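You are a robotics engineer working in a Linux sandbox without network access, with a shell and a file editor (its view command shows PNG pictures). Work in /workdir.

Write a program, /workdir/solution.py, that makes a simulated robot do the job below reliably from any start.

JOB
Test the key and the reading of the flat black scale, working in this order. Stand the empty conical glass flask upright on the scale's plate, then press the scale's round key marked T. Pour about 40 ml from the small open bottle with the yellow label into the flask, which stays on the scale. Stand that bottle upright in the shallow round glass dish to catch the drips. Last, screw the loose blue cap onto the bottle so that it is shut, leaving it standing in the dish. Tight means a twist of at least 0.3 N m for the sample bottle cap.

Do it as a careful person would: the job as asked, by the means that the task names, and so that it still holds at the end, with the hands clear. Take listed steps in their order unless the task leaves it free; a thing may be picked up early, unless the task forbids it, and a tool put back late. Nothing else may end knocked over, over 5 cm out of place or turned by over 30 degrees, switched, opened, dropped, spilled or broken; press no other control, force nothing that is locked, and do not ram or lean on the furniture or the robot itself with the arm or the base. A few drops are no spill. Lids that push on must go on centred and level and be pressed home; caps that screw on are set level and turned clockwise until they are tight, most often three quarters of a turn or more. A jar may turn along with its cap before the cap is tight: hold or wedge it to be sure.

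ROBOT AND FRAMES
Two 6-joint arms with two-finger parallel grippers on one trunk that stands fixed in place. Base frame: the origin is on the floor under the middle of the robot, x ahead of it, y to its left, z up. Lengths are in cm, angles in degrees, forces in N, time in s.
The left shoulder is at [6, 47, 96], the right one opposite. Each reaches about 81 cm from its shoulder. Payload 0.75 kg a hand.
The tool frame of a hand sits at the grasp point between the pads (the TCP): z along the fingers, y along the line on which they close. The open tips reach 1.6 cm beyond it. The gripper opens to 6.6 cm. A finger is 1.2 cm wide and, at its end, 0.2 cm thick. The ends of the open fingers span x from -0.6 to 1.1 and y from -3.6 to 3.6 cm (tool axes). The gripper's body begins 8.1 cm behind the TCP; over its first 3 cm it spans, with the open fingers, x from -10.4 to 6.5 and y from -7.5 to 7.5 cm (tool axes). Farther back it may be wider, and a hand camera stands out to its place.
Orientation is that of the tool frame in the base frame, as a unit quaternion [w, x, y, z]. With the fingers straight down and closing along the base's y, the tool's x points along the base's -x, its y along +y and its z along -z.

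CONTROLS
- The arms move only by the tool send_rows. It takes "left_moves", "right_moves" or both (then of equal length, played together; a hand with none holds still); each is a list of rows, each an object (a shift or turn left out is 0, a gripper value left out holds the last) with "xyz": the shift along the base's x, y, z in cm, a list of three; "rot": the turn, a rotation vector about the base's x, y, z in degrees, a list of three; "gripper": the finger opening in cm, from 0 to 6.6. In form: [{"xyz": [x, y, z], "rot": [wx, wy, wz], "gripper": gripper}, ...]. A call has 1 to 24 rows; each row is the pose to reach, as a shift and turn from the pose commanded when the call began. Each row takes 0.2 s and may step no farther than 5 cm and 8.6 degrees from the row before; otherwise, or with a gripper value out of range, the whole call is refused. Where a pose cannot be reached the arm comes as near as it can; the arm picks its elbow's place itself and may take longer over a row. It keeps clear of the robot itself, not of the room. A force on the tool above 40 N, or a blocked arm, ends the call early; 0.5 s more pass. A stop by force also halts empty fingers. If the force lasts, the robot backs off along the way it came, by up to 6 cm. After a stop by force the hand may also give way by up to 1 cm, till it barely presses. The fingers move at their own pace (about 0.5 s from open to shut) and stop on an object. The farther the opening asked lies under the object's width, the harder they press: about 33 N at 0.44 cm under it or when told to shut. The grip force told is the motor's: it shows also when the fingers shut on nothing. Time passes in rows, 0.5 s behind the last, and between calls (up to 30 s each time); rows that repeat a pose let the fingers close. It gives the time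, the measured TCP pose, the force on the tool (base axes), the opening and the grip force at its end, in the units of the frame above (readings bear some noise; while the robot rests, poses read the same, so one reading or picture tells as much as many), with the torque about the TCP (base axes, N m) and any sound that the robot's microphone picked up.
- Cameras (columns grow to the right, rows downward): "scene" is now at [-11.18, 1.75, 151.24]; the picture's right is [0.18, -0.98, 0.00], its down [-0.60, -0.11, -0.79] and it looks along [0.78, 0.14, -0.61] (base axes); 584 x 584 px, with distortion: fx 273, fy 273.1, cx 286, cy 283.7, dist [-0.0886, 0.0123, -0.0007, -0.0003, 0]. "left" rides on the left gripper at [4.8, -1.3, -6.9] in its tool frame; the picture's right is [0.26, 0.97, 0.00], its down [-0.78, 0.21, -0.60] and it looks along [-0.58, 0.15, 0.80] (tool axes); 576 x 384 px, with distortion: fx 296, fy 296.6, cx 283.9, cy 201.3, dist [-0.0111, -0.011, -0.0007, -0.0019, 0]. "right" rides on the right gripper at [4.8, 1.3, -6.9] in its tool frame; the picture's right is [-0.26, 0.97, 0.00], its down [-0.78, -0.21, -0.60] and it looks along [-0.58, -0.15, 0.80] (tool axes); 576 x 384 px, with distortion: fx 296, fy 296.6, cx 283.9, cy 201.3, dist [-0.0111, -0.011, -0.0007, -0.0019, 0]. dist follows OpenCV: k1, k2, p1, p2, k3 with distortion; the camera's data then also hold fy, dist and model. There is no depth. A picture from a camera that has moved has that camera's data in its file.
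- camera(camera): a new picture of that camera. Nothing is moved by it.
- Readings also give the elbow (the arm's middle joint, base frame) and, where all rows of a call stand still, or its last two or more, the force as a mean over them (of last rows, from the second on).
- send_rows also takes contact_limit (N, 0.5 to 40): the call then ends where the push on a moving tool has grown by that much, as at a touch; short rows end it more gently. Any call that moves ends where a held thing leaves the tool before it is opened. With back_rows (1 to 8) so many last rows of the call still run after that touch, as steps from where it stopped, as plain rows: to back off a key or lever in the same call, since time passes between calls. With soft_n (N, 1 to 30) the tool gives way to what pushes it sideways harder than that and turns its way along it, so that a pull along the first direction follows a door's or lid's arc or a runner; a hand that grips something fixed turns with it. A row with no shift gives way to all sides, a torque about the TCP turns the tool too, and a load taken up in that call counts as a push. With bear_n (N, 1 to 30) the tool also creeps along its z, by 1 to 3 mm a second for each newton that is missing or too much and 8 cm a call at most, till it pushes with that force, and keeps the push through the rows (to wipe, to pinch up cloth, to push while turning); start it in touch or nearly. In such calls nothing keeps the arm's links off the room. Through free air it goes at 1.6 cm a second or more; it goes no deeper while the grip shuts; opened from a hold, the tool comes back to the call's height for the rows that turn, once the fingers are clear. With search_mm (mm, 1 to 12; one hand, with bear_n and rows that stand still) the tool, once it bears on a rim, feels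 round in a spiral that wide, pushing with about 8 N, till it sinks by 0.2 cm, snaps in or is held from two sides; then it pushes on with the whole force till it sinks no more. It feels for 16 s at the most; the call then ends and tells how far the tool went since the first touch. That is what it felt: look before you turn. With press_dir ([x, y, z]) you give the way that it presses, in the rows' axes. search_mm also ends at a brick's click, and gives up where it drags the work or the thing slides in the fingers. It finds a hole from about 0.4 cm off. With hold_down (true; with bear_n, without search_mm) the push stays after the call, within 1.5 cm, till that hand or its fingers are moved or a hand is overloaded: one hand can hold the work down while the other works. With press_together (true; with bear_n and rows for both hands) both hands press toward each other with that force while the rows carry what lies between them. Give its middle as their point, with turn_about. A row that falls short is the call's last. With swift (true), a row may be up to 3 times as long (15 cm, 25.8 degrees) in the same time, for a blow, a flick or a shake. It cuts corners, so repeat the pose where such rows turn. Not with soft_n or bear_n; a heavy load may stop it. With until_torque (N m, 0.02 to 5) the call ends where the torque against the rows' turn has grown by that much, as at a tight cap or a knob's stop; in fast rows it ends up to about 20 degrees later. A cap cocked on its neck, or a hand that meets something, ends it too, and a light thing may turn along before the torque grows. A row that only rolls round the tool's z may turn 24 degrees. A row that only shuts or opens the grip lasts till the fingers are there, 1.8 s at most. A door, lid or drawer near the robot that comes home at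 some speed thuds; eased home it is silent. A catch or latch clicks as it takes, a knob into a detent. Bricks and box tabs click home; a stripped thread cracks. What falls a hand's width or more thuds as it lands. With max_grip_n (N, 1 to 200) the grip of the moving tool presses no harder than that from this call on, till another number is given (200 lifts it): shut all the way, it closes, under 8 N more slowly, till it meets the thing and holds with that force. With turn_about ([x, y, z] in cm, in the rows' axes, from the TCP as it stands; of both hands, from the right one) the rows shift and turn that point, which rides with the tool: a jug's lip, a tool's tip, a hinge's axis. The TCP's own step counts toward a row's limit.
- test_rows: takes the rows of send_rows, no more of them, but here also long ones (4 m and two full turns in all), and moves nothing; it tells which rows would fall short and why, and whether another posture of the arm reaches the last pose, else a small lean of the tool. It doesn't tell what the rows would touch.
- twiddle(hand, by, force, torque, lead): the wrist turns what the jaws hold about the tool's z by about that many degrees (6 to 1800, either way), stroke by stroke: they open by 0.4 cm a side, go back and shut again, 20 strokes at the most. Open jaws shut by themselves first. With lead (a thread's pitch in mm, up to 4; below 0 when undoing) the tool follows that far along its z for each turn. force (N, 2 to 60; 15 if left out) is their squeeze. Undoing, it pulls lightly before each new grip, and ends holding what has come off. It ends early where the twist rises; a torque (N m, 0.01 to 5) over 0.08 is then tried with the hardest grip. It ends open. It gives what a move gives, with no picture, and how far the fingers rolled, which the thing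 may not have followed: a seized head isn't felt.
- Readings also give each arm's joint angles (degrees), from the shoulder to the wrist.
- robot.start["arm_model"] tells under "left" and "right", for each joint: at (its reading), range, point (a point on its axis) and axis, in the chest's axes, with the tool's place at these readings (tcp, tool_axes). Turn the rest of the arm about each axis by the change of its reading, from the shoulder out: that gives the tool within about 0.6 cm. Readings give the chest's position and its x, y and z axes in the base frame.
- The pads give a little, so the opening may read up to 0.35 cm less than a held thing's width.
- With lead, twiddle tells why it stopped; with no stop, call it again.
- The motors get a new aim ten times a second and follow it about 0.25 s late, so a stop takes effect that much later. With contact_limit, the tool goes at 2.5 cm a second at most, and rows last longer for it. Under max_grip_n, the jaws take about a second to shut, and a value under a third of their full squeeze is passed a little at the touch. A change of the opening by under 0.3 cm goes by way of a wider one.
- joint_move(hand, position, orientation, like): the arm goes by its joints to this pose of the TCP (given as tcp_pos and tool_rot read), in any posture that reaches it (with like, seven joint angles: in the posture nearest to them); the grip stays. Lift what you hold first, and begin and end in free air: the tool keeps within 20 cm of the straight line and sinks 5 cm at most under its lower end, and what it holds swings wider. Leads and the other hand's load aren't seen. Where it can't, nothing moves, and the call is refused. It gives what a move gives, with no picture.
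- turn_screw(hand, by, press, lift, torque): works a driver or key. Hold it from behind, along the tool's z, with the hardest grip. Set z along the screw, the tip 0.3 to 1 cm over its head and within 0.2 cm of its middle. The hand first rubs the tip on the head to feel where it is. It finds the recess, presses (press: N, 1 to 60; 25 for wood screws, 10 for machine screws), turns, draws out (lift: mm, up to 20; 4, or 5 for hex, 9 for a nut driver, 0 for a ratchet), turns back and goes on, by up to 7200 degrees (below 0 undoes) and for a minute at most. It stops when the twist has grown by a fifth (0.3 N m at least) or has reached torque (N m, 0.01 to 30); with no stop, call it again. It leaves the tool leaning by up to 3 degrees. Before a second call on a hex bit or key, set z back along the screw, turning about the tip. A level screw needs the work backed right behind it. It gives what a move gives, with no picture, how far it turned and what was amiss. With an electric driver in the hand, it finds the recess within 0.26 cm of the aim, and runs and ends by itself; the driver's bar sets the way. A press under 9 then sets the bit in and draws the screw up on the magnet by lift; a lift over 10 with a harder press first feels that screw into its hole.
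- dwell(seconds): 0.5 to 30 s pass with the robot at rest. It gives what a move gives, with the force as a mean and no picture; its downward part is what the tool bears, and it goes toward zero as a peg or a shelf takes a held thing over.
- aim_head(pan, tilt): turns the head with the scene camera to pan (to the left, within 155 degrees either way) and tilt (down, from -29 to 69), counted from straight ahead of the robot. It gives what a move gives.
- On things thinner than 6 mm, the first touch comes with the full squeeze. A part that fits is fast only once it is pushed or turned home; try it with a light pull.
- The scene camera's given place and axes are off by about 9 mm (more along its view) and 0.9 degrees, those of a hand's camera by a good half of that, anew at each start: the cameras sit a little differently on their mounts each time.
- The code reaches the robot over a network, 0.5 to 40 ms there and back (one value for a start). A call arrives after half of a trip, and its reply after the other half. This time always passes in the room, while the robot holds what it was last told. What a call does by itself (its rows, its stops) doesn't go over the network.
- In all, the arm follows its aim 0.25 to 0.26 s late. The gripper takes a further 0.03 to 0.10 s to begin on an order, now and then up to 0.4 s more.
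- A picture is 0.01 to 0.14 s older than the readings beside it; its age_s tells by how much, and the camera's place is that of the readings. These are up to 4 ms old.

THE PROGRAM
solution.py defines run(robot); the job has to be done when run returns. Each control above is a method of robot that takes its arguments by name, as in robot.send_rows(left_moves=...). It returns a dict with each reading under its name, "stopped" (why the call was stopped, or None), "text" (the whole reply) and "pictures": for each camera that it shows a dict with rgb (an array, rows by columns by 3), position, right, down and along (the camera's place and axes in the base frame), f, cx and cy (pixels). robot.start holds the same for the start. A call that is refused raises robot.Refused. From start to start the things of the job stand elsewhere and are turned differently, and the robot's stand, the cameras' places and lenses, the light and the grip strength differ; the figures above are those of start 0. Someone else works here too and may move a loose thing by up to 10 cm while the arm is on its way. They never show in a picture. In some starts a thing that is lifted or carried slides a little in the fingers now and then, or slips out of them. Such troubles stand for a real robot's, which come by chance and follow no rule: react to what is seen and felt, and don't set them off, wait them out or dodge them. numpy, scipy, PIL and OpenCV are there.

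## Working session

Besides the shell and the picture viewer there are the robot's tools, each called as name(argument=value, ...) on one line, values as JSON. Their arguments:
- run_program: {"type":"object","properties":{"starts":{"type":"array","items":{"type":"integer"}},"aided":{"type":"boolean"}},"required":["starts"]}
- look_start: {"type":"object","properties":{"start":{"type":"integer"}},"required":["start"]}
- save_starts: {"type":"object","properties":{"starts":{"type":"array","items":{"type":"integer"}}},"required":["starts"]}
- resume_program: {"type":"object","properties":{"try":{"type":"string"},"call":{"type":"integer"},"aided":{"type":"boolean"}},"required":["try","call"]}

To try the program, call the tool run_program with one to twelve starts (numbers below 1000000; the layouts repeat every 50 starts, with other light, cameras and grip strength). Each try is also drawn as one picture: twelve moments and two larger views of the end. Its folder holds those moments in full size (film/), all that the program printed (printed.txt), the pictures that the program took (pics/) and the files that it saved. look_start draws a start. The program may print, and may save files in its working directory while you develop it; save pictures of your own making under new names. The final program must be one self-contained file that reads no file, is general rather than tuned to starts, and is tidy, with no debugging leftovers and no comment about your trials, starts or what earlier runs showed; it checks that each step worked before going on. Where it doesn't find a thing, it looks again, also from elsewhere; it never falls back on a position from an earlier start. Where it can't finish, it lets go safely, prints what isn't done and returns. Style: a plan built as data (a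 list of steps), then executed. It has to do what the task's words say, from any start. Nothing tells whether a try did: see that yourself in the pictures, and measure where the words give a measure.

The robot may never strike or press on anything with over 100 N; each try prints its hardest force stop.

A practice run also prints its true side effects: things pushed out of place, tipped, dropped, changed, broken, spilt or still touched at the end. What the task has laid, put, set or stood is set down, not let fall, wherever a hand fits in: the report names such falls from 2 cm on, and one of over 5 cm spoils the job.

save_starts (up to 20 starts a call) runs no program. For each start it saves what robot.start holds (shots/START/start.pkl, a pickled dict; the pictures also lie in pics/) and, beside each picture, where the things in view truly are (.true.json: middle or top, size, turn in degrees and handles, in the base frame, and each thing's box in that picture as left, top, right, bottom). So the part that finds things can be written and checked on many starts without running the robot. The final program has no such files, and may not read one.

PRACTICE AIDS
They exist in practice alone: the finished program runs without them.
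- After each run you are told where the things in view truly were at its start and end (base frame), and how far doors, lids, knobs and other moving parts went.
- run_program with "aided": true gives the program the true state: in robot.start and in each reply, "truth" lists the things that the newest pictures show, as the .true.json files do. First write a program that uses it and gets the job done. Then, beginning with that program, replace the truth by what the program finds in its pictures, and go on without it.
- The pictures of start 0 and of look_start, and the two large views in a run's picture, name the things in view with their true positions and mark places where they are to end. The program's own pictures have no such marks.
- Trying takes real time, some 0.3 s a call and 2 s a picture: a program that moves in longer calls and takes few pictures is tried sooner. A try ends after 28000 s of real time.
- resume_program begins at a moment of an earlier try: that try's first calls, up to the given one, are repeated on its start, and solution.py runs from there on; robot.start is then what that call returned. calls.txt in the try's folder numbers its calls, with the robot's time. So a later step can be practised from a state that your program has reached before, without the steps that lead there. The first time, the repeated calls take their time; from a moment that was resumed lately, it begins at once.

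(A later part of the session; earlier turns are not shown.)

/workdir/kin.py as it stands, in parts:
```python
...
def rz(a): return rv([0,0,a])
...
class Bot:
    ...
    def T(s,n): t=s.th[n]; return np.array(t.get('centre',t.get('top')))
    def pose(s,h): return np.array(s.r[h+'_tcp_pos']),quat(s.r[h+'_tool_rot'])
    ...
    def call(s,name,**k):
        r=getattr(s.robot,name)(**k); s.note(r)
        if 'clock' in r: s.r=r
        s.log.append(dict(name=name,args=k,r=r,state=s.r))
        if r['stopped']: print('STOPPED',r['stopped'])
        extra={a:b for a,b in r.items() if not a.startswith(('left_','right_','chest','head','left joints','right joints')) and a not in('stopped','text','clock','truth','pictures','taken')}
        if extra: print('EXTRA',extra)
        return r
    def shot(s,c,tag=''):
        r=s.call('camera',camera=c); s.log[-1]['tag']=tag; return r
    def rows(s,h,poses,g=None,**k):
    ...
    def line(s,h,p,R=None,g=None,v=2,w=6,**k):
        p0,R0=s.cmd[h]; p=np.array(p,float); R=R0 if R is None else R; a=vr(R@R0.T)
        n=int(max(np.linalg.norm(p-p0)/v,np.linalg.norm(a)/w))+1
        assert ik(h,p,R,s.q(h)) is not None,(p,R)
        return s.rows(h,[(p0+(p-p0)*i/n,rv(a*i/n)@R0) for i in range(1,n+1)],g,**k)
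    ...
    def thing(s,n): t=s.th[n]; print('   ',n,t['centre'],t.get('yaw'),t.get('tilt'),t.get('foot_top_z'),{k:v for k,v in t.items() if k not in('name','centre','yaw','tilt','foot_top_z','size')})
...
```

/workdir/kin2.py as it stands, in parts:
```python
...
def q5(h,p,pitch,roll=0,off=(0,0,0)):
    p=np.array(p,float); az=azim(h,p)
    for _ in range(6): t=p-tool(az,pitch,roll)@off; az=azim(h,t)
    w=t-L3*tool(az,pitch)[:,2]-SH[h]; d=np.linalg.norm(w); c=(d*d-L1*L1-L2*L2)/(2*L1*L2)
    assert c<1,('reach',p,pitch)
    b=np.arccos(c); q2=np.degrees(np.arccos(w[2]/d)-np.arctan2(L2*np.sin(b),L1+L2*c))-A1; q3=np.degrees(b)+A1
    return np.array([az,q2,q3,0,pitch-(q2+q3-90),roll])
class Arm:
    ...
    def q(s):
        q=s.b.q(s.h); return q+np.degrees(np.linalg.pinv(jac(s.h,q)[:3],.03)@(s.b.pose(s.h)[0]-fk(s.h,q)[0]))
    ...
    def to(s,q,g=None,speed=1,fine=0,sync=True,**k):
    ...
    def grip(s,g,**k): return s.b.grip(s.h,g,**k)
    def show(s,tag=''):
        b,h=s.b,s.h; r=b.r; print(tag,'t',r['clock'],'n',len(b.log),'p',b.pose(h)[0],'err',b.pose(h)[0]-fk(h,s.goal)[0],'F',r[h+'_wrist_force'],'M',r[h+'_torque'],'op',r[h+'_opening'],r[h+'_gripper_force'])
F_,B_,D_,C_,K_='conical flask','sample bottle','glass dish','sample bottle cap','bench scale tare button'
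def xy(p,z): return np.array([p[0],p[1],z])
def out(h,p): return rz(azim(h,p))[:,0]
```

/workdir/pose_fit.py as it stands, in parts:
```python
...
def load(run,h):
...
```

```bash
cd /workdir && cat e6.py e7.py dev.py pose_fit.py sh.py; ls runs
```

```text
def main(b):
    L,R=Arm(b,'left'),Arm(b,'right'); P=b.T('bench scale pan'); h='left'
    for _ in range(2):
        f=b.T(F_); L.to(q5(h,xy(f,108)-7*out(h,f),65)); b.call('dwell',seconds=2); b.shot(h,'flask high')
    f=b.T(F_); L.to(q5(h,xy(f,103)-6*out(h,f),35),fine=1); b.shot(h,'flask pre')
    L.to(q5(h,xy(f,102.3),35),speed=.5,fine=3); b.shot(h,'flask at')
    L.grip(0); b.shot(h,'flask held'); L.show('grip'); b.thing(F_)
    L.to(q5(h,xy(f,106),35),speed=.5); L.show('lift'); b.shot(h,'flask held'); b.thing(F_)
    L.to(q5(h,xy(P,106),35),fine=3); L.show('over'); b.shot(h,'flask held'); b.shot('scene'); b.thing(F_)
    for z in np.arange(105.2,103.5,-.4):
        L.to(q5(h,xy(P,z),35),sync=False)
    L.show('down'); L.grip(6.6); L.to(q5(h,xy(P,106)-7*out(h,P),35),speed=.5); b.shot(h,'placed'); b.thing(F_)
    L.to(q5(h,xy(P,116)-17*out(h,P)+[-5,0,0],65)); b.shot(h,'watch'); b.shot('scene')
    h='right'; K=P+[-10.4,-5.5,.3]; tip=(.25,0,1.6)
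    R.to(q5(h,xy(K,112)-8*out(h,K),70)); b.shot(h,'key high')
    R.to(q5(h,K+[0,0,3],60,0,tip),g=0,fine=3); b.shot(h,'key')
    for z in (.6,.3,0,-.3,-.6,-.9,-1.2):
        if 'heard' in R.to(q5(h,K+[0,0,z],60,0,tip),sync=False): break
    R.to(q5(h,K+[0,0,3],60,0,tip),sync=False)
    for i in range(3): b.shot('left',b.r['clock']); b.call('dwell',seconds=.5)
    R.to(q5(h,xy(K,112)-8*out(h,K),70),g=6.6)
    for _ in range(2):
        f=b.T(B_); R.to(q5(h,xy(f,104)-6*out(h,f),70)); b.call('dwell',seconds=2); b.shot(h,'bottle high')
    f=b.T(B_); R.to(q5(h,xy(f,97)-7*out(h,f),27),fine=1); b.shot(h,'bottle pre')
    R.to(q5(h,xy(f,93.3),27),speed=.5,fine=3); b.shot(h,'bottle at'); b.thing(B_)
    R.grip(0); R.show('grip'); b.shot(h,'bottle held'); b.thing(B_)
    R.to(q5(h,xy(f,98),27),speed=.5); R.show('lift'); b.shot(h,'bottle held'); b.thing(B_)
    F=b.T(F_); p,Rm=b.pose(h); cen=(b.T(B_)-p)@Rm; ax=np.array([0,0,1.])@Rm; print(cen,ax)
    corr=np.zeros(3)
    def pour_q(tilt,lip,phi=8):
        th=np.arcsin(-ax[2]); ph=np.radians(phi)
        roll=-np.degrees(np.arccos((np.cos(np.radians(tilt))-np.sin(th)*np.sin(ph))/np.cos(th)/np.cos(ph)))
        T=tool(0,phi,roll); dn=-T[2]; dn=dn-ax*(dn@ax); dn/=np.linalg.norm(dn)
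        q=q5(h,lip,phi,roll,cen+4.68*ax+1.8*dn); a=fk(h,q)[1]@ax; a[2]=0; a/=np.linalg.norm(a)
        return q5(h,lip-.5*a+corr,phi,roll,cen+4.68*ax+1.8*dn)
    R.to(q5(h,xy(p,114),27))
    R.to(pour_q(52,xy(F,117),12),speed=.6); b.thing(B_); b.shot('left'); b.shot('right'); b.shot('scene')
    p,Rm=b.pose(h); corr=p+Rm@cen-b.T(B_); print('corr',corr); R.show()
    for t in range(60,86,2):
        R.to(pour_q(t,xy(F,108.3+max(0,70-t)*.2)),fine=1,speed=.5); b.shot('left',f'{t} a'); b.call('dwell',seconds=1); b.shot('left',f'{t} b');b.call('dwell',seconds=2); b.shot('left',f'{t} c'); R.show(t); b.thing(B_)
        if t in(70,80): b.shot('scene'); b.shot('right')
    R.to(pour_q(66,xy(F,110)));R.to(pour_q(52,xy(F,117),12)); b.shot('left','back')
    D=b.T(D_); R.to(q5(h,xy(D,114),27)); b.shot('right'); b.shot('scene'); b.thing(B_)
    for z in (98,96.5):
        R.to(q5(h,xy(b.T(D_),z),27),fine=1); b.call('dwell',seconds=2); b.shot('right','over dish'); b.shot('scene'); b.thing(B_); b.thing(D_)
    D=b.T(D_)+b.pose(h)[0]-b.T(B_)
    R.to(q5(h,xy(D,95.5),27),fine=3); b.shot('right')
    for z in np.arange(94.6,92.9,-.4):
        R.to(q5(h,xy(D,z),27),sync=False); R.show('down'); b.thing(B_)
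    b.shot('right'); R.grip(6.6); R.to(q5(h,xy(D,97)-7*out(h,D),27),speed=.5); b.shot(h); b.thing(B_); b.thing(D_)
    R.to(q5(h,xy(D,108)-5*out(h,D),90)); b.shot(h); b.shot('scene'); R.show()
    print(' '*1500)
def main(b):
    h='right'; R=Arm(b,h,np.array([-.1,0,1.5,0,.2,.1])); L=Arm(b,'left',np.array([0,2,.3,0,0,0])); F=b.T(F_)
    cen=np.array([-1.39,.89,.1]); ax=np.array([-.89,0,-.456]); p,Rm=b.pose(h); corr=p+Rm@cen-b.T(B_)
    def pour_q(tilt,lip,phi=8):
        th=np.arcsin(-ax[2]); ph=np.radians(phi)
        roll=-np.degrees(np.arccos((np.cos(np.radians(tilt))-np.sin(th)*np.sin(ph))/np.cos(th)/np.cos(ph)))
        T=tool(0,phi,roll); dn=-T[2]; dn=dn-ax*(dn@ax); dn/=np.linalg.norm(dn)
        q=q5(h,lip,phi,roll,cen+4.68*ax+1.8*dn); a=fk(h,q)[1]@ax; a[2]=0; a/=np.linalg.norm(a)
        return q5(h,lip+ALONG*a+corr,phi,roll,cen+4.68*ax+1.8*dn)
    def rep(tag):
        a=b.pose(h)[1]@ax; d=np.array([0,0,-1])+a*a[2]; d/=np.linalg.norm(d); lip=b.T(B_)+4.68*a+1.8*d-b.T(F_)-[0,0,7.25]; u=a*[1,1,0]; u/=np.linalg.norm(u)
        print(tag,b.r['clock'],len(b.log),b.th[B_]['tilt'],'along %.2f side %.2f up %.2f'%(lip@u,np.cross(u,lip)[2],lip[2]))
    q0=L.q()
    L.to(q5('left',xy(F,112),20,90,(-1,1,13))); L.to(q5('left',xy(F,107),10,90,(-1,1,7)))
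    R.to(pour_q(64,xy(F,109)),fine=1,speed=.5); p,Rm=b.pose(h); corr=p+Rm@cen-b.T(B_)
    R.to(pour_q(66,xy(F,108)),fine=2,speed=.5); rep('ready'); b.shot('left','ready')
    for t in (71,75,80):
        R.to(pour_q(t,xy(F,108)),sync=False,speed=.5); rep(t)
        for i in range(4): b.shot('left',f'{t} {i}'); time.sleep(.5)
    R.to(pour_q(62,xy(F,109)),sync=False); b.shot('left','back'); L.to(q5('left',xy(F,112),20,90,(-1,1,13))); L.to(q0); b.shot('left')
    print(' '*900)
ALONG=0
import pickle,json,glob,cv2,numpy as np
from scipy.spatial.transform import Rotation as Rot
from scipy.optimize import least_squares
np.set_printoptions(precision=2,suppress=True,linewidth=200)
def quat(q): return Rot.from_quat([q[1],q[2],q[3],q[0]]).as_matrix()
def rv(v): return Rot.from_rotvec(v,degrees=True).as_matrix()
def vr(R): return Rot.from_matrix(R).as_rotvec(degrees=True)
class Cam:
    def __init__(s,p):
        s.rgb=np.asarray(p['rgb']); s.p=np.array(p['position'],float)
        s.R=Rot.from_matrix(np.c_[p['right'],p['down'],p['along']]).as_matrix()
        s.f=np.array([p['f'],p['fy']]); s.c=np.array([p['cx'],p['cy']]); s.d=np.array(p['dist'],float)
    def proj(s,X,p=None,R=None):
        q=(np.asarray(X,float)-(s.p if p is None else p))@(s.R if R is None else R)
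        x,y=q[...,0]/q[...,2],q[...,1]/q[...,2]; r2=np.minimum(x*x+y*y,3); k1,k2,p1,p2,_=s.d
        g=1+k1*r2+k2*r2*r2
        return np.stack([x*g+2*p1*x*y+p2*(r2+2*x*x),y*g+p1*(r2+2*y*y)+2*p2*x*y],-1)*s.f+s.c
    def ray(s,uv):
        K=np.array([[s.f[0],0,s.c[0]],[0,s.f[1],s.c[1]],[0,0,1]])
        n=cv2.undistortPoints(np.array(uv,float).reshape(-1,1,2),K,s.d).reshape(-1,2)
        return np.c_[n,np.ones(len(n))]@s.R.T
    def onz(s,uv,z):
        r=s.ray(uv); return s.p+r*((z-s.p[2])/r[:,2:3])
    def top(s,x0,x1,y0,y1,z,res):
        xs=np.arange(x1,x0,-res); ys=np.arange(y1,y0,-res)
        X=np.stack(np.broadcast_arrays(xs[:,None],ys[None],z),-1)
        uv=s.proj(X).astype(np.float32)
        return cv2.remap(s.rgb,uv[...,0],uv[...,1],cv2.INTER_CUBIC)
def circ(c,r,z,n=60):
    a=np.linspace(0,2*np.pi,n); return np.c_[c[0]+r*np.cos(a),c[1]+r*np.sin(a),np.full(n,z)]
def draw(im,uv,k=1,col=(255,0,0)):
    uv=np.clip(uv,-2000,2000)
    cv2.polylines(im,[np.round(((uv+.5)*k-.5)*16).astype(np.int32)],False,col,1,cv2.LINE_AA,4)
def dots(im,uv,k=1,col=(255,0,0),r=1):
    for p in np.clip(uv,-2000,2000).reshape(-1,2): cv2.circle(im,tuple(int(v) for v in np.round(((p+.5)*k-.5)*16)),int(16*r),col,-1,cv2.LINE_AA,4)
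def big(im,k): return cv2.resize(im,None,fx=k,fy=k,interpolation=cv2.INTER_CUBIC)
def grid(ims,cols,f='v/m.png'):
    H=max(i.shape[0] for i in ims); W=max(i.shape[1] for i in ims)
    ims=[cv2.copyMakeBorder(np.ascontiguousarray(i if i.ndim==3 else np.dstack([i]*3)),0,H-i.shape[0],0,W-i.shape[1],0) for i in ims]
    while len(ims)%cols: ims.append(ims[0]*0)
    cv2.imwrite(f,np.vstack([np.hstack(ims[i:i+cols]) for i in range(0,len(ims),cols)])[:,:,::-1])
def truth(s):
    th={}
    for c in ['scene','left','right']:
        for t in json.load(open(f'shots/{s}/pics/000_{c}.true.json'))['things']:
            th[t['name']]=np.array(t.get('centre',t.get('top')))
    return th
from dev import *
import kin
from scipy.ndimage import map_coordinates,gaussian_filter1d
def seg(a,b,n,N):
    a,b=np.array(a,float),np.array(b,float); X=np.linspace(a,b,n); return np.c_[X,np.tile((b-a)/np.linalg.norm(b-a),(n,1)),np.tile(N,(n,1))]
G0=np.array([3.045,1.227,-8.6,9.65,9.22,.26,-8.44,8.5,10.98,0.14])
def model(c,S,G):
    dw,dh,dx,bx,lx,th,tx,sw,sl,dz=G; z=91.8; e=c-np.r_[S,0]; zd=z+dz
    E=[seg([dx+dh,-dw+.4,zd],[dx+dh,dw-.4,zd],10,[-1,0,0]),seg([dx-dh,-dw+.4,zd],[dx-dh,dw-.4,zd],10,[1,0,0]),
       seg([dx-.8,dw,zd],[dx+.8,dw,zd],5,[0,-1,0]),seg([dx-.8,-dw,zd],[dx+.8,-dw,zd],5,[0,1,0])]
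    for s in(1,-1):
        zz=z-th*(s*e[1]>8.5); E.append(seg([-8.5,s*sw,zz],[5,s*sw,zz],20,[0,s,0]))
        E.append(seg([bx,s*13,90],[bx,s*38,90],20,[-1,0,0]))
    zz=z-th*(e[0]<-11); E.append(seg([-sl,-6,zz],[-sl,6,zz],16,[-1,0,0]))
    E=np.vstack(E); E[:,:2]+=S
    return E,np.array([[lx,0,z],[tx,-5.5,92.1]])+np.r_[S,0]
def search(g,bad,cam,p,R,E,W):
    uv=cam.proj(E[:,:3],p,R); t=cam.proj(E[:,:3]+.05*E[:,3:6],p,R)-uv; t/=np.linalg.norm(t,axis=1)[:,None]
    n=np.c_[-t[:,1],t[:,0]]; n*=np.sign(((cam.proj(E[:,:3]+.05*E[:,6:],p,R)-uv)*n).sum(1))[:,None]
    s=np.arange(-W-2,W+2.01,.25); P=uv[:,None]+n[:,None]*s[None,:,None]
    pr=np.mean([map_coordinates(g,[P[...,1]+k*t[:,1:],P[...,0]+k*t[:,:1]],order=1) for k in(-1,0,1)],0)
    bd=map_coordinates(bad,[P[...,1],P[...,0]],order=0,cval=1).any(1)
    d=gaussian_filter1d(pr,3,order=1,axis=1)*4; k=d[:,8:-8].argmax(1)+8; i=np.arange(len(k))
    off=s[k]+.25*np.clip((d[i,k-1]-d[i,k+1])/(2*(d[i,k-1]-2*d[i,k]+d[i,k+1])-1e-9),-1,1)
    ok=~bd&(d[i,k]>10)&(((E[:,:3]-p)@R[:,2])>3)
    return uv+n*off[:,None],n,ok
def blob(g,bad,cam,p,R,X,hw):
    a=np.arange(-hw[0],hw[0],.05); b=np.arange(-hw[1],hw[1],.05); P=np.stack(np.broadcast_arrays(a[:,None],b[None],0.),-1)+X
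    uv=cam.proj(P,p,R)
    if map_coordinates(bad,[uv[...,1],uv[...,0]],order=0,cval=1).any(): return None
    v=map_coordinates(g,[uv[...,1],uv[...,0]],order=1); m=np.median(v)
    if v.max()-m<60 or max(v[0].max(),v[-1].max(),v[:,0].max(),v[:,-1].max())>m+.35*(v.max()-m): return None
    w=np.clip(v-m-.35*(v.max()-m),0,None); return cam.proj((P*w[...,None]).sum((0,1))/w.sum(),p,R)
def fit(cam,bad,S,G=G0):
    g=cam.rgb.mean(2); f=cv2.GaussianBlur(cam.rgb.astype(float),(0,0),1)
    u0=cam.proj(np.r_[S+[-8.6,0],91.8]); m=((f[...,1]-f[...,0]>10)&(f[...,1]>130)&(f[...,2]>f[...,0]-8)).astype(np.uint8)
    cs=[cv2.convexHull(c) for c in cv2.findContours(m,0,1)[0]]; cs=[c for c in cs if cv2.contourArea(c)>60]
    ce=[np.array([M['m10'],M['m01']])/M['m00'] for M in map(cv2.moments,cs)]; ce=[c for c in ce if np.linalg.norm(c-u0)<45]
    if not ce: return None
    c=min(ce,key=lambda c:np.linalg.norm(c-u0)); a,b=cam.ray([c,u0]); x=np.r_[0,0,0,np.degrees(np.cross(a,b)/np.linalg.norm(a)/np.linalg.norm(b))]
    E,B=model(cam.p,S,G); pose=lambda x:(cam.p+x[:3],rv(x[3:])@cam.R)
    for W in(14,8,4,2,2):
        t,n,ok=search(g,bad,cam,*pose(x),E,W)
        bl=[blob(g,bad,cam,*pose(x),X,hw) if W<5 else None for X,hw in zip(B,[(1.1,3),(.8,.8)])]
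        def res(x,G=G):
            E,B=model(cam.p,S,G)
            return np.r_[((cam.proj(E[ok,:3],*pose(x))-t[ok])*n[ok]).sum(1),np.ravel([2*(cam.proj(X,*pose(x))-u) for X,u in zip(B,bl) if u is not None]),x*[.3,.3,.3,.05,.05,.05]]
        o=least_squares(res,x,loss='cauchy',f_scale=max(.4,W/6)); x=o.x
    return dict(x=x,res=res,n=ok.sum(),bl=[u is not None for u in bl],rms=np.median(abs(o.fun)),sd=np.sqrt(np.diag(np.linalg.inv(o.jac.T@o.jac)))*.3,cam=cam,pose=pose)
def load(run,h):
    L=pickle.load(open(glob.glob(f'runs/{run}/log.pkl')[0],'rb'))
    S=np.array([t for t in L[0]['r']['truth'] if 'pan' in t['name']][0]['top'][:2])-[1.8,0]
    es=[e for e in L if e['name']=='camera' and e['args']['camera']==h]
    cams=[Cam(e['r']['pictures'][h]) for e in es]
    bad=cv2.dilate((np.percentile([c.rgb.max(2) for c in cams],90,axis=0)<90).astype(np.uint8),np.ones((7,7)))
    out=[]
    for e,c in zip(es,cams):
        f=fit(c,bad,S)
        if f and f['n']>50 and f['rms']<.5: f['q']=kin.joints(e['state'],h); f['state']=e['state']; out.append(f)
    return out
if __name__=='__main__':
    A=[]
    for run,h in[('005_start0','right'),('005_start3','right'),('005_start12','right'),('005_start3','left')]:
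        print(run,h); F=load(run,h); A+=F
        for f in F:
            p=np.array(f['state'][h+'_tcp_pos']); R=quat(f['state'][h+'_tool_rot']); c=f['cam']; x=f['x']
            dp=c.p+x[:3]+rv(x[3:])@(p-c.p)-p
            print(f['q'].round(),'dTCP',dp,'rot',x[3:],'tool',x[3:]@R,f['n'],np.array(f['bl'])*1,round(f['rms'],2),f['sd'][:3].max().round(2))
    G=G0.copy()
    for it in range(3):
        Js=[];rs=[]
        for f in A:
            o=least_squares(f['res'],f['x'],loss='cauchy',f_scale=.4,args=(G,)); x=f['x']=o.x; r=f['res'](x,G); w=1/np.sqrt(1+(r/.4)**2)
            Jx=np.array([(f['res'](x+d,G)-r)/1e-4 for d in np.eye(6)*1e-4]).T*w[:,None]; Jg=np.array([(f['res'](x,G+d)-r)/1e-4 for d in np.eye(len(G))*1e-4]).T*w[:,None]
            Pm=np.eye(len(r))-Jx@np.linalg.pinv(Jx); Js.append(Pm@Jg); rs.append(Pm@(r*w))
        J=np.vstack(Js); J[:,7]=0; G-=np.linalg.lstsq(J,np.concatenate(rs),rcond=1e-6)[0]; print(np.round(G,3).tolist(),np.median(abs(np.concatenate(rs))))
import sys
from dev import *
# sh.py run cols scale [cam] [idx...]
L=pickle.load(open(glob.glob(f'runs/{sys.argv[1]}/log.pkl')[0],'rb')); k=float(sys.argv[3])
E=[e for e in L if e['name']=='camera' and (len(sys.argv)<5 or e['args']['camera'][0] in sys.argv[4])]
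idx=eval(f'np.r_[{sys.argv[5]}]') if len(sys.argv)>5 else range(len(E)); ims=[]
for i in idx:
    if i>=len(E): break
    e=E[i]; im=cv2.resize(e['r']['pictures'][e['args']['camera']]['rgb'],None,fx=k,fy=k,interpolation=cv2.INTER_AREA if k<1 else cv2.INTER_CUBIC)
    cv2.putText(im,f"{i} {e.get('tag','')}",(5,15),0,.5,(255,0,0),1); ims.append(im)
grid(ims,int(sys.argv[2])); print(len(E))
002_start1
004_start0
005_start0
005_start12
005_start3
006_start37
007_start0
007_start4
008_start0
009_start37
010_start37
011_start0
011_start4
012_start4
```

```bash
cd /workdir && ls runs/011_start4 && tail -5 runs/011_start4/calls.txt && python3 sh.py 011_start4 2 1 rs -6:0 && cat shots/4/pics/000_scene.true.json | head -c 3500
```

```text
calls.txt
film
film.png
log.pkl
pics
printed.txt
solution.py
193 180.1 s send_rows
194 180.1 s camera
195 184.3 s send_rows
196 184.3 s camera
197 184.3 s camera
27
{"time_s": 0.0, "things": [{"name": "conical flask", "centre": [45.4, 29.2, 97.2], "size": [8.4, 8.4, 14.5], "yaw": 124.0, "tilt": 0, "foot_top_z": [90.0, 104.5], "box": [188, 269, 223, 332]}, {"name": "bench scale pan", "top": [50.8, 0.0, 91.8], "size": [14.6, 14.0], "yaw": -90.0}, {"name": "bench scale tare button", "centre": [40.4, -5.5, 91.9], "handles": [[40.4, -5.5, 92.1]], "moves": "slides", "axis": [0.0, 0.0, -1.0], "now": -0.0, "shut_open": [0.0, 0.2], "box": [347, 342, 356, 349]}, {"name": "sample bottle", "centre": [49.9, -22.6, 94.7], "size": [5.6, 5.6, 9.4], "yaw": 54.0, "tilt": 0, "foot_top_z": [90.0, 99.3], "box": [411, 292, 441, 334]}, {"name": "glass dish", "centre": [36.7, -20.3, 90.7], "size": [7.6, 7.6, 1.5], "yaw": 16.0, "tilt": 0, "foot_top_z": [90.0, 91.5], "box": [402, 352, 441, 386]}, {"name": "hood light switch", "centre": [50.9, 45.0, 130.0], "moves": "turns",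 "axis": [0.0, 1.0, 0.0], "pivot": [51.1, 45.0, 130.0], "now": 14.0, "shut_open": [-14.0, 14.0], "box": [101, 138, 114, 154]}, {"name": "fan switch", "centre": [50.9, 45.0, 137.0], "moves": "turns", "axis": [0.0, 1.0, 0.0], "pivot": [51.1, 45.0, 137.0], "now": 14.0, "shut_open": [-14.0, 14.0], "box": [90, 99, 104, 117]}, {"name": "memory module", "centre": [68.8, -45.9, 93.3], "size": [13.3, 3.0, 0.3], "yaw": -116.0, "tilt": 90, "foot_top_z": [90.4, 96.3], "box": [475, 259, 527, 288]}]}
```

View /workdir/v/m.png

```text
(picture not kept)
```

```bash
cd /workdir && cat > e8.py <<'EOF'
def main(b):
    h='right'; R=Arm(b,h,np.array([0,1.2,.5,0,-.3,0])); L=Arm(b,'left',np.array([0,2,.3,0,0,0]))
    b.shot('left'); b.shot('right'); print(list(b.th))
    C=b.T(C_) if C_ in b.th else np.array([32.5,-5,91.25])
    for _ in range(2):
        R.to(q5(h,xy(C,100)-2*out(h,C),90)); b.call('dwell',seconds=2); b.shot(h,'cap high')
        if C_ in b.th: C=b.T(C_); b.thing(C_)
    R.to(q5(h,xy(C,96),90),fine=2); b.shot(h,'cap pre')
    R.to(q5(h,xy(C,92.2),90),speed=.5,fine=2); b.shot(h,'cap at'); b.shot('left')
    R.grip(0); R.show('grip'); b.shot(h,'cap held')
    R.to(q5(h,xy(C,105),90)); b.shot(h,'cap held'); b.shot('left'); R.show('lift')
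    if C_ in b.th: b.thing(C_)
    B=b.T(B_); R.to(q5(h,xy(B,104),90),fine=2); b.shot(h,'over'); b.shot('left'); b.shot('scene'); R.show('over'); b.thing(B_)
    if C_ in b.th: b.thing(C_)
EOF
cat kin.py kin2.py e8.py > solution.py
```

```text
(no output)
```

resume_program(try="runs/011_start4", call=197, aided=true)

```text
start 4: the program ran to its end; ended at 206 s after 28 calls; force stops 0; side effects: spilled 8 ml or g; sample bottle/cap is still touched; something was spilt; picture: runs/013_start4/film.png
truly, at the start (base frame, cm): conical flask middle [45.4, 29.2, 97.2], turned 124.0 degrees; bench scale pan top [50.8, 0.0, 91.8], turned -90.0 degrees; bench scale tare button middle [40.4, -5.5, 91.9], slid to -0.0 (shut 0.0, open 0.2); sample bottle middle [49.9, -22.6, 94.7], turned 54.0 degrees; glass dish middle [36.7, -20.3, 90.7], turned 16.0 degrees; hood light switch middle [50.9, 45.0, 130.0], turned to 14.0 degrees (shut -14.0, open 14.0); fan switch middle [50.9, 45.0, 137.0], turned to 14.0 degrees (shut -14.0, open 14.0); memory module middle [68.8, -45.9, 93.3], turned -116.0 degrees
truly, at the end (base frame, cm): conical flask middle [50.7, -0.2, 99.0], turned 102.0 degrees; bench scale pan top [50.8, 0.0, 91.8], turned -90.0 degrees; bench scale tare button middle [40.4, -5.5, 91.9], slid to -0.0 (shut 0.0, open 0.2); sample bottle middle [37.0, -20.2, 95.1], turned 72.0 degrees; glass dish middle [36.7, -20.3, 90.7], turned 17.0 degrees; sample bottle cap middle [36.8, -20.4, 102.9], turned -108.0 degrees; bench scale middle [49.0, 0.0, 90.9], turned -90.0 degrees; memory module middle [66.2, -14.5, 90.5], turned -85.0 degrees; intake tray middle [69.5, -15.0, 91.6], turned -86.0 degrees; memory module middle [69.6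, -15.2, 90.5], turned -87.0 degrees; laptop memory module middle [73.3, -18.5, 90.5], turned -84.0 degrees; laptop memory module middle [72.8, -10.5, 90.5], turned -86.0 degrees; hood light switch middle [50.9, 45.0, 130.0], turned to 14.0 degrees (shut -14.0, open 14.0); memory module middle [67.9, -42.8, 91.9], turned -116.0 degrees; waste bottle cap middle [71.5, 21.5, 106.4], turned -90.0 degrees; memory module middle [68.5, -44.0, 91.9], turned -116.0 degrees
truly, parts that move: bench scale tare button slides from 0 (shut) to 2 (open) mm: -0 at the start, -0 to -0 on the way, -0 at the end; hood light switch turns from -14 (shut) to 14 (open) degrees: 14 at the start, 14 to 14 on the way, 14 at the end; fan switch turns from -14 (shut) to 14 (open) degrees: 14 at the start, 14 to 14 on the way, 14 at the end; right waste cupboard door turns from 0 (shut) to 108 (open) degrees: 0 at the start, 0 to 0 on the way, 0 at the end
['conical flask', 'bench scale pan', 'bench scale tare button', 'sample bottle', 'glass dish', 'sample bottle cap', 'bench scale', 'memory module', 'hood light switch', 'waste bottle cap', 'intake tray', 'fan switch', 'waste bottle']
    sample bottle cap [32.5, -5.0, 91.2] -90.0 0 [90.0, 92.5] {}
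    sample bottle cap [32.5, -5.0, 91.2] -90.0 0 [90.0, 92.5] {}
  fine [0.62 0.75 0.74]
  fine [0.48 0.48 0.48]
grip t 200.0 n 18 p [32.73 -4.81 91.84] err [ 0.23  0.19 -0.36] F [7.5, 14.0, -0.2] M [-0.34, 0.11, -0.01] op 5.03 21.7
lift t 202.2 n 22 p [ 32.36  -4.8  104.47] err [-0.14  0.2  -0.53] F [-0.2, -1.4, -9.1] M [0.35, -0.13, 0.04] op 5.03 22.2
    sample bottle cap [32.0, -5.0, 103.9] -91.0 1 [102.6, 105.3] {}
  fine [1.05 0.83 0.69]
over t 206.1 n 28 p [ 37.16 -20.11 103.33] err [ 0.16  0.09 -0.67] F [1.1, -0.2, -8.6] M [0.19, -0.36, 0.03] op 5.03 21.8
    sample bottle [37.0, -20.2, 95.1] 72.0 0 [90.4, 99.7] {}
    sample bottle cap [36.8, -20.4, 102.9] -108.0 1 [101.6, 104.2] {}
```

```bash
cd /workdir && tail -3 runs/013_start4/calls.txt; python3 sh.py 013_start4 3 0.8 rl 3:12
```

```text
223 206.1 s camera
224 206.2 s camera
225 206.2 s camera
12
```

View /workdir/v/m.png

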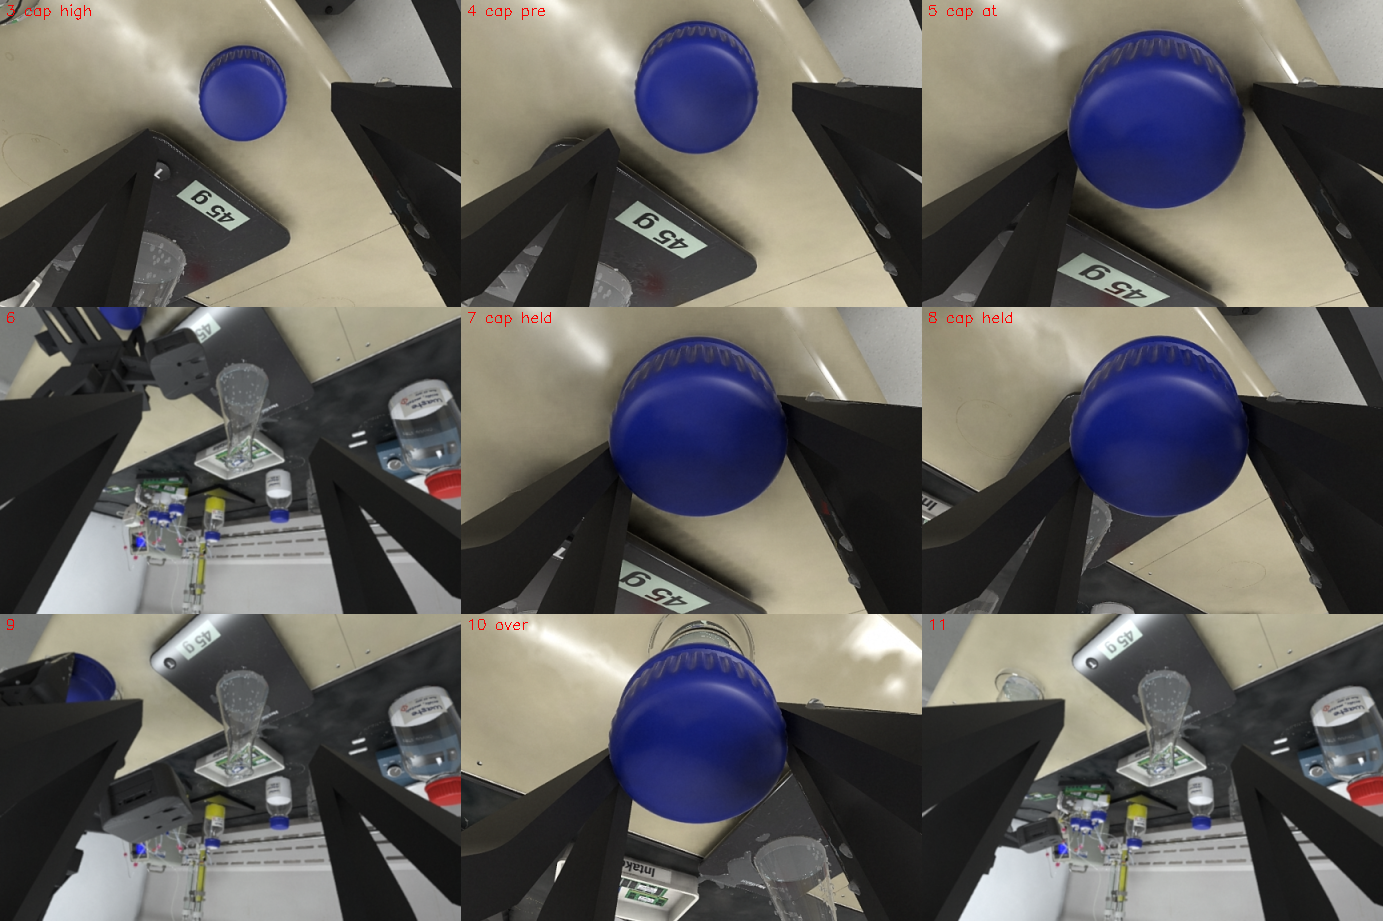

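```bash
cd /workdir && cat > e9.py <<'EOF'
def main(b):
    h='right'
    def rep(t):
        b.shot('right'); r=b.r; c=b.th[C_]; o=b.th[B_]; d=b.th[D_]
        print(t,r['clock'],len(b.log),b.pose(h)[0],'q6',b.q(h)[5],'F',r[h+'_wrist_force'],'M',r[h+'_torque'],r[h+'_opening'],'| cap',c['centre'],c['yaw'],c['tilt'],'bot',o['centre'],o['yaw'],o['tilt'],'dish',d['centre'],d['yaw'])
    p,R=b.cmd[h]; b.line(h,p+[.3,.3,0]); rep('shift')
    for i in range(8):
        b.line(h,b.cmd[h][0]+[0,0,-.5]); rep('down')
    r=b.call('twiddle',hand=h,by=500,force=22,torque=.4,lead=4); print(r['text'][-400:]); rep('tw')
EOF
cat kin.py kin2.py e9.py > solution.py
```

```text
(no output)
```

resume_program(try="runs/013_start4", call=225, aided=true)

```text
start 4: the program ran to its end; ended at 283 s after 20 calls; force stops 0; side effects: spilled 8 ml or g; something was spilt; picture: runs/014_start4/film.png
truly, at the start (base frame, cm): conical flask middle [45.4, 29.2, 97.2], turned 124.0 degrees; bench scale pan top [50.8, 0.0, 91.8], turned -90.0 degrees; bench scale tare button middle [40.4, -5.5, 91.9], slid to -0.0 (shut 0.0, open 0.2); sample bottle middle [49.9, -22.6, 94.7], turned 54.0 degrees; glass dish middle [36.7, -20.3, 90.7], turned 16.0 degrees; hood light switch middle [50.9, 45.0, 130.0], turned to 14.0 degrees (shut -14.0, open 14.0); fan switch middle [50.9, 45.0, 137.0], turned to 14.0 degrees (shut -14.0, open 14.0); memory module middle [68.8, -45.9, 93.3], turned -116.0 degrees
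truly, at the end (base frame, cm): conical flask middle [50.7, -0.2, 99.0], turned 102.0 degrees; bench scale pan top [50.8, 0.0, 91.8], turned -90.0 degrees; bench scale tare button middle [40.4, -5.5, 91.9], slid to -0.0 (shut 0.0, open 0.2); sample bottle middle [36.9, -20.1, 95.1], turned -109.0 degrees; glass dish middle [37.3, -19.7, 90.7], turned 11.0 degrees; sample bottle cap middle [36.9, -20.1, 99.2], turned 149.0 degrees; bench scale middle [49.0, 0.0, 90.9], turned -90.0 degrees; memory module middle [66.2, -14.5, 90.5], turned -85.0 degrees; intake tray middle [69.5, -15.0, 91.6], turned -86.0 degrees; memory module middle [69.6, -15.2, 90.5], turned -87.0 degrees; laptop memory module middle [73.3, -18.5, 90.5], turned -84.0 degrees; laptop memory module middle [72.8, -10.5, 90.5], turned -86.0 degrees; hood light switch middle [50.9, 45.0, 130.0], turned to 14.0 degrees (shut -14.0, open 14.0); memory module middle [67.9, -42.8, 91.9], turned -116.0 degrees; waste bottle cap middle [71.5, 21.5, 106.4], turned -90.0 degrees; memory module middle [68.5, -44.0, 91.9], turned -116.0 degrees
truly, parts that move: bench scale tare button slides from 0 (shut) to 2 (open) mm: -0 at the start, -0 to -0 on the way, -0 at the end; hood light switch turns from -14 (shut) to 14 (open) degrees: 14 at the start, 14 to 14 on the way, 14 at the end; fan switch turns from -14 (shut) to 14 (open) degrees: 14 at the start, 14 to 14 on the way, 14 at the end; right waste cupboard door turns from 0 (shut) to 108 (open) degrees: 0 at the start, 0 to 0 on the way, 0 at the end
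shift 206.9 2 [ 37.36 -19.94 103.89] q6 -0.3 F [-3.6, -4.7, -8.3] M [0.21, -0.36, 0.05] 5.03 | cap [37.0, -20.2, 103.4] -108.0 1 bot [37.0, -20.2, 95.1] 72.0 0 dish [36.7, -20.3, 90.7] 17.0
down 207.6 4 [ 37.4  -19.89 103.9 ] q6 -0.3 F [4.2, 1.9, 1.4] M [-0.3, 0.24, 0.03] 5.03 | cap [37.1, -20.1, 103.5] -108.0 1 bot [37.0, -20.2, 95.1] 72.0 0 dish [36.7, -20.3, 90.7] 17.0
down 208.4 6 [ 37.47 -19.8  103.52] q6 -0.3 F [9.4, 8.0, 4.7] M [-0.33, 0.21, 0.04] 5.03 | cap [37.2, -20.0, 103.1] -108.0 1 bot [37.0, -20.2, 95.1] 72.0 0 dish [36.7, -20.3, 90.7] 17.0
down 209.1 8 [ 37.39 -19.79 103.01] q6 -0.2 F [9.4, 8.1, 5.4] M [-0.32, 0.21, 0.07] 5.03 | cap [37.1, -20.0, 102.6] -108.0 1 bot [37.0, -20.2, 95.1] 72.0 0 dish [36.7, -20.3, 90.7] 17.0
down 209.8 10 [ 37.39 -19.79 102.55] q6 -0.2 F [9.1, 7.5, 5.4] M [-0.27, 0.19, 0.01] 5.03 | cap [37.1, -20.0, 102.1] -107.0 1 bot [37.0, -20.2, 95.1] 72.0 0 dish [36.7, -20.3, 90.7] 17.0
down 210.5 12 [ 37.36 -19.81 102.04] q6 -0.2 F [8.6, 7.3, 4.7] M [-0.31, 0.2, 0.0] 5.03 | cap [37.0, -20.0, 101.6] -107.0 1 bot [37.0, -20.2, 95.1] 72.0 0 dish [36.7, -20.3, 90.7] 17.0
down 211.3 14 [ 37.37 -19.78 101.61] q6 -0.2 F [7.4, 6.3, 5.1] M [-0.31, 0.22, -0.01] 5.03 | cap [37.1, -20.0, 101.2] -107.0 1 bot [37.0, -20.2, 95.1] 72.0 0 dish [36.7, -20.3, 90.7] 17.0
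down 212.0 16 [ 37.32 -19.84 101.17] q6 -0.2 F [7.8, 6.4, 5.0] M [-0.35, 0.26, 0.0] 5.03 | cap [37.0, -20.1, 100.7] -107.0 1 bot [37.0, -20.2, 95.1] 72.0 0 dish [36.7, -20.3, 90.7] 17.0
down 212.7 18 [ 37.31 -19.82 100.77] q6 -0.2 F [7.8, 5.6, 5.7] M [-0.29, 0.22, 0.04] 5.03 | cap [37.0, -20.1, 100.3] -107.0 1 bot [37.0, -20.2, 95.1] 72.0 0 dish [36.7, -20.3, 90.7] 17.0
EXTRA {'fingers rolled': 452.0, 'strokes': 7}
t_force: [-0.4, -0.7, 4.0]
right_mean force: [-1.54, -0.39, 3.41]
right_torque: [0.13, -0.15, 0.08]
right_opening: 6.59
right_gripper_force: 0.2
right_joint angles: [40.9, 10.8, 0.0, 88.2, 0.7, 80.9, 147.6]
right_elbow: [14.69, -39.5, 124.3]
chest position: [-0.0, 0.0, 96.0]
chest axes: [[1.0, 0.0, 0.0], [0.0, 1.0, 0.0], [0.0, 0.0, 1.0]]
head pan, tilt: [7.5, 39.3]
fingers rolled: 452.0
strokes: 7
tw 283.0 20 [ 36.91 -19.86  99.66] q6 147.6 F [-0.4, -0.7, 4.0] M [0.13, -0.15, 0.08] 6.59 | cap [36.9, -20.1, 99.2] 149.0 0 bot [36.9, -20.1, 95.1] -109.0 0 dish [37.3, -19.7, 90.7] 11.0
```

View /workdir/runs/014_start4/film.png

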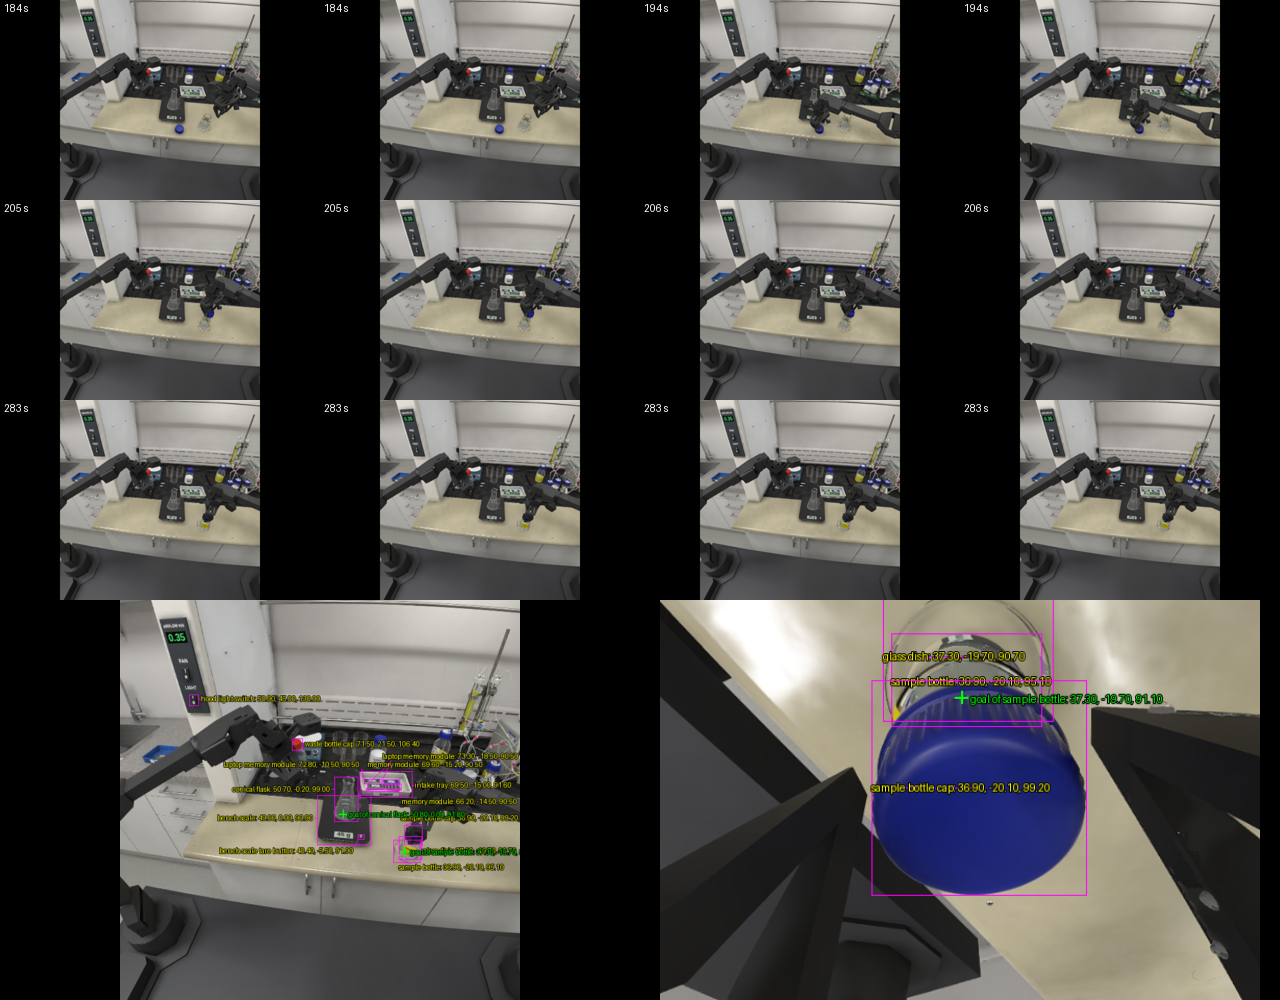

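```bash
cd /workdir && python3 -c "
import pickle
L=pickle.load(open('runs/014_start4/log.pkl','rb'))
e=[e for e in L if e['name']=='twiddle'][0]; print(e['r']['text'][:300]); print({k:v for k,v in e['r'].items() if k not in('text','truth','pictures') and not k.startswith(('left','right'))})
"
```

```text
clock: 283.0
left_tcp_pos: [33.67, 12.47, 116.9]
left_tool_rot: [0.208, 0.419, 0.878, -0.097]
left_wrist_force: [0.5, -0.2, -0.3]
left_mean force: [-0.02, -0.31, -0.14]
left_torque: [-0.03, 0.0, -0.02]
left_opening: 6.59
left_gripper_force: 0.0
left_joint angles: [51.5, 1.5, 0.0, 71.2, -0.4, 80.9, 0
{'stopped': None, 'clock': 283.0, 'chest position': [-0.0, 0.0, 96.0], 'chest axes': [[1.0, 0.0, 0.0], [0.0, 1.0, 0.0], [0.0, 0.0, 1.0]], 'head pan, tilt': [7.5, 39.3], 'fingers rolled': 452.0, 'strokes': 7}
```

```bash
cd /workdir && tail -1 runs/014_start4/calls.txt; cat > e10.py <<'EOF'
def main(b):
    h='right'
    def rep(t):
        b.shot('right'); r=b.r; c=b.th[C_]; o=b.th[B_]; d=b.th[D_]
        print(t,b.pose(h)[0],'q6',b.q(h)[5],'Fz',r[h+'_wrist_force'][2],'Mz',r[h+'_torque'][2],r[h+'_opening'],'| cap',c['centre'][2],c['yaw'],'bot',o['yaw'],o['tilt'],'rel',(c['yaw']-o['yaw'])%360,'dish',d['centre'][:2],d['yaw'])
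    p,R=b.cmd[h]; b.line(h,p+[.2,.2,.5],R@rz(-150)); rep('back')
    b.grip(h,0,max_grip_n=200); rep('grip')
    for i in range(2):
        p,R=b.cmd[h]; b.line(h,p,R@rz(8),w=2); rep('free')
    for n in (10,10,20,20,30,30,30):
        p,R=b.cmd[h]; b.rows(h,[(p,R)]*8+[(p,R@rz(a)) for a in range(1,13)],bear_n=n,hold_down=True); rep(n)
EOF
cat kin.py kin2.py e10.py > solution.py
```

```text
245 283.0 s camera
```

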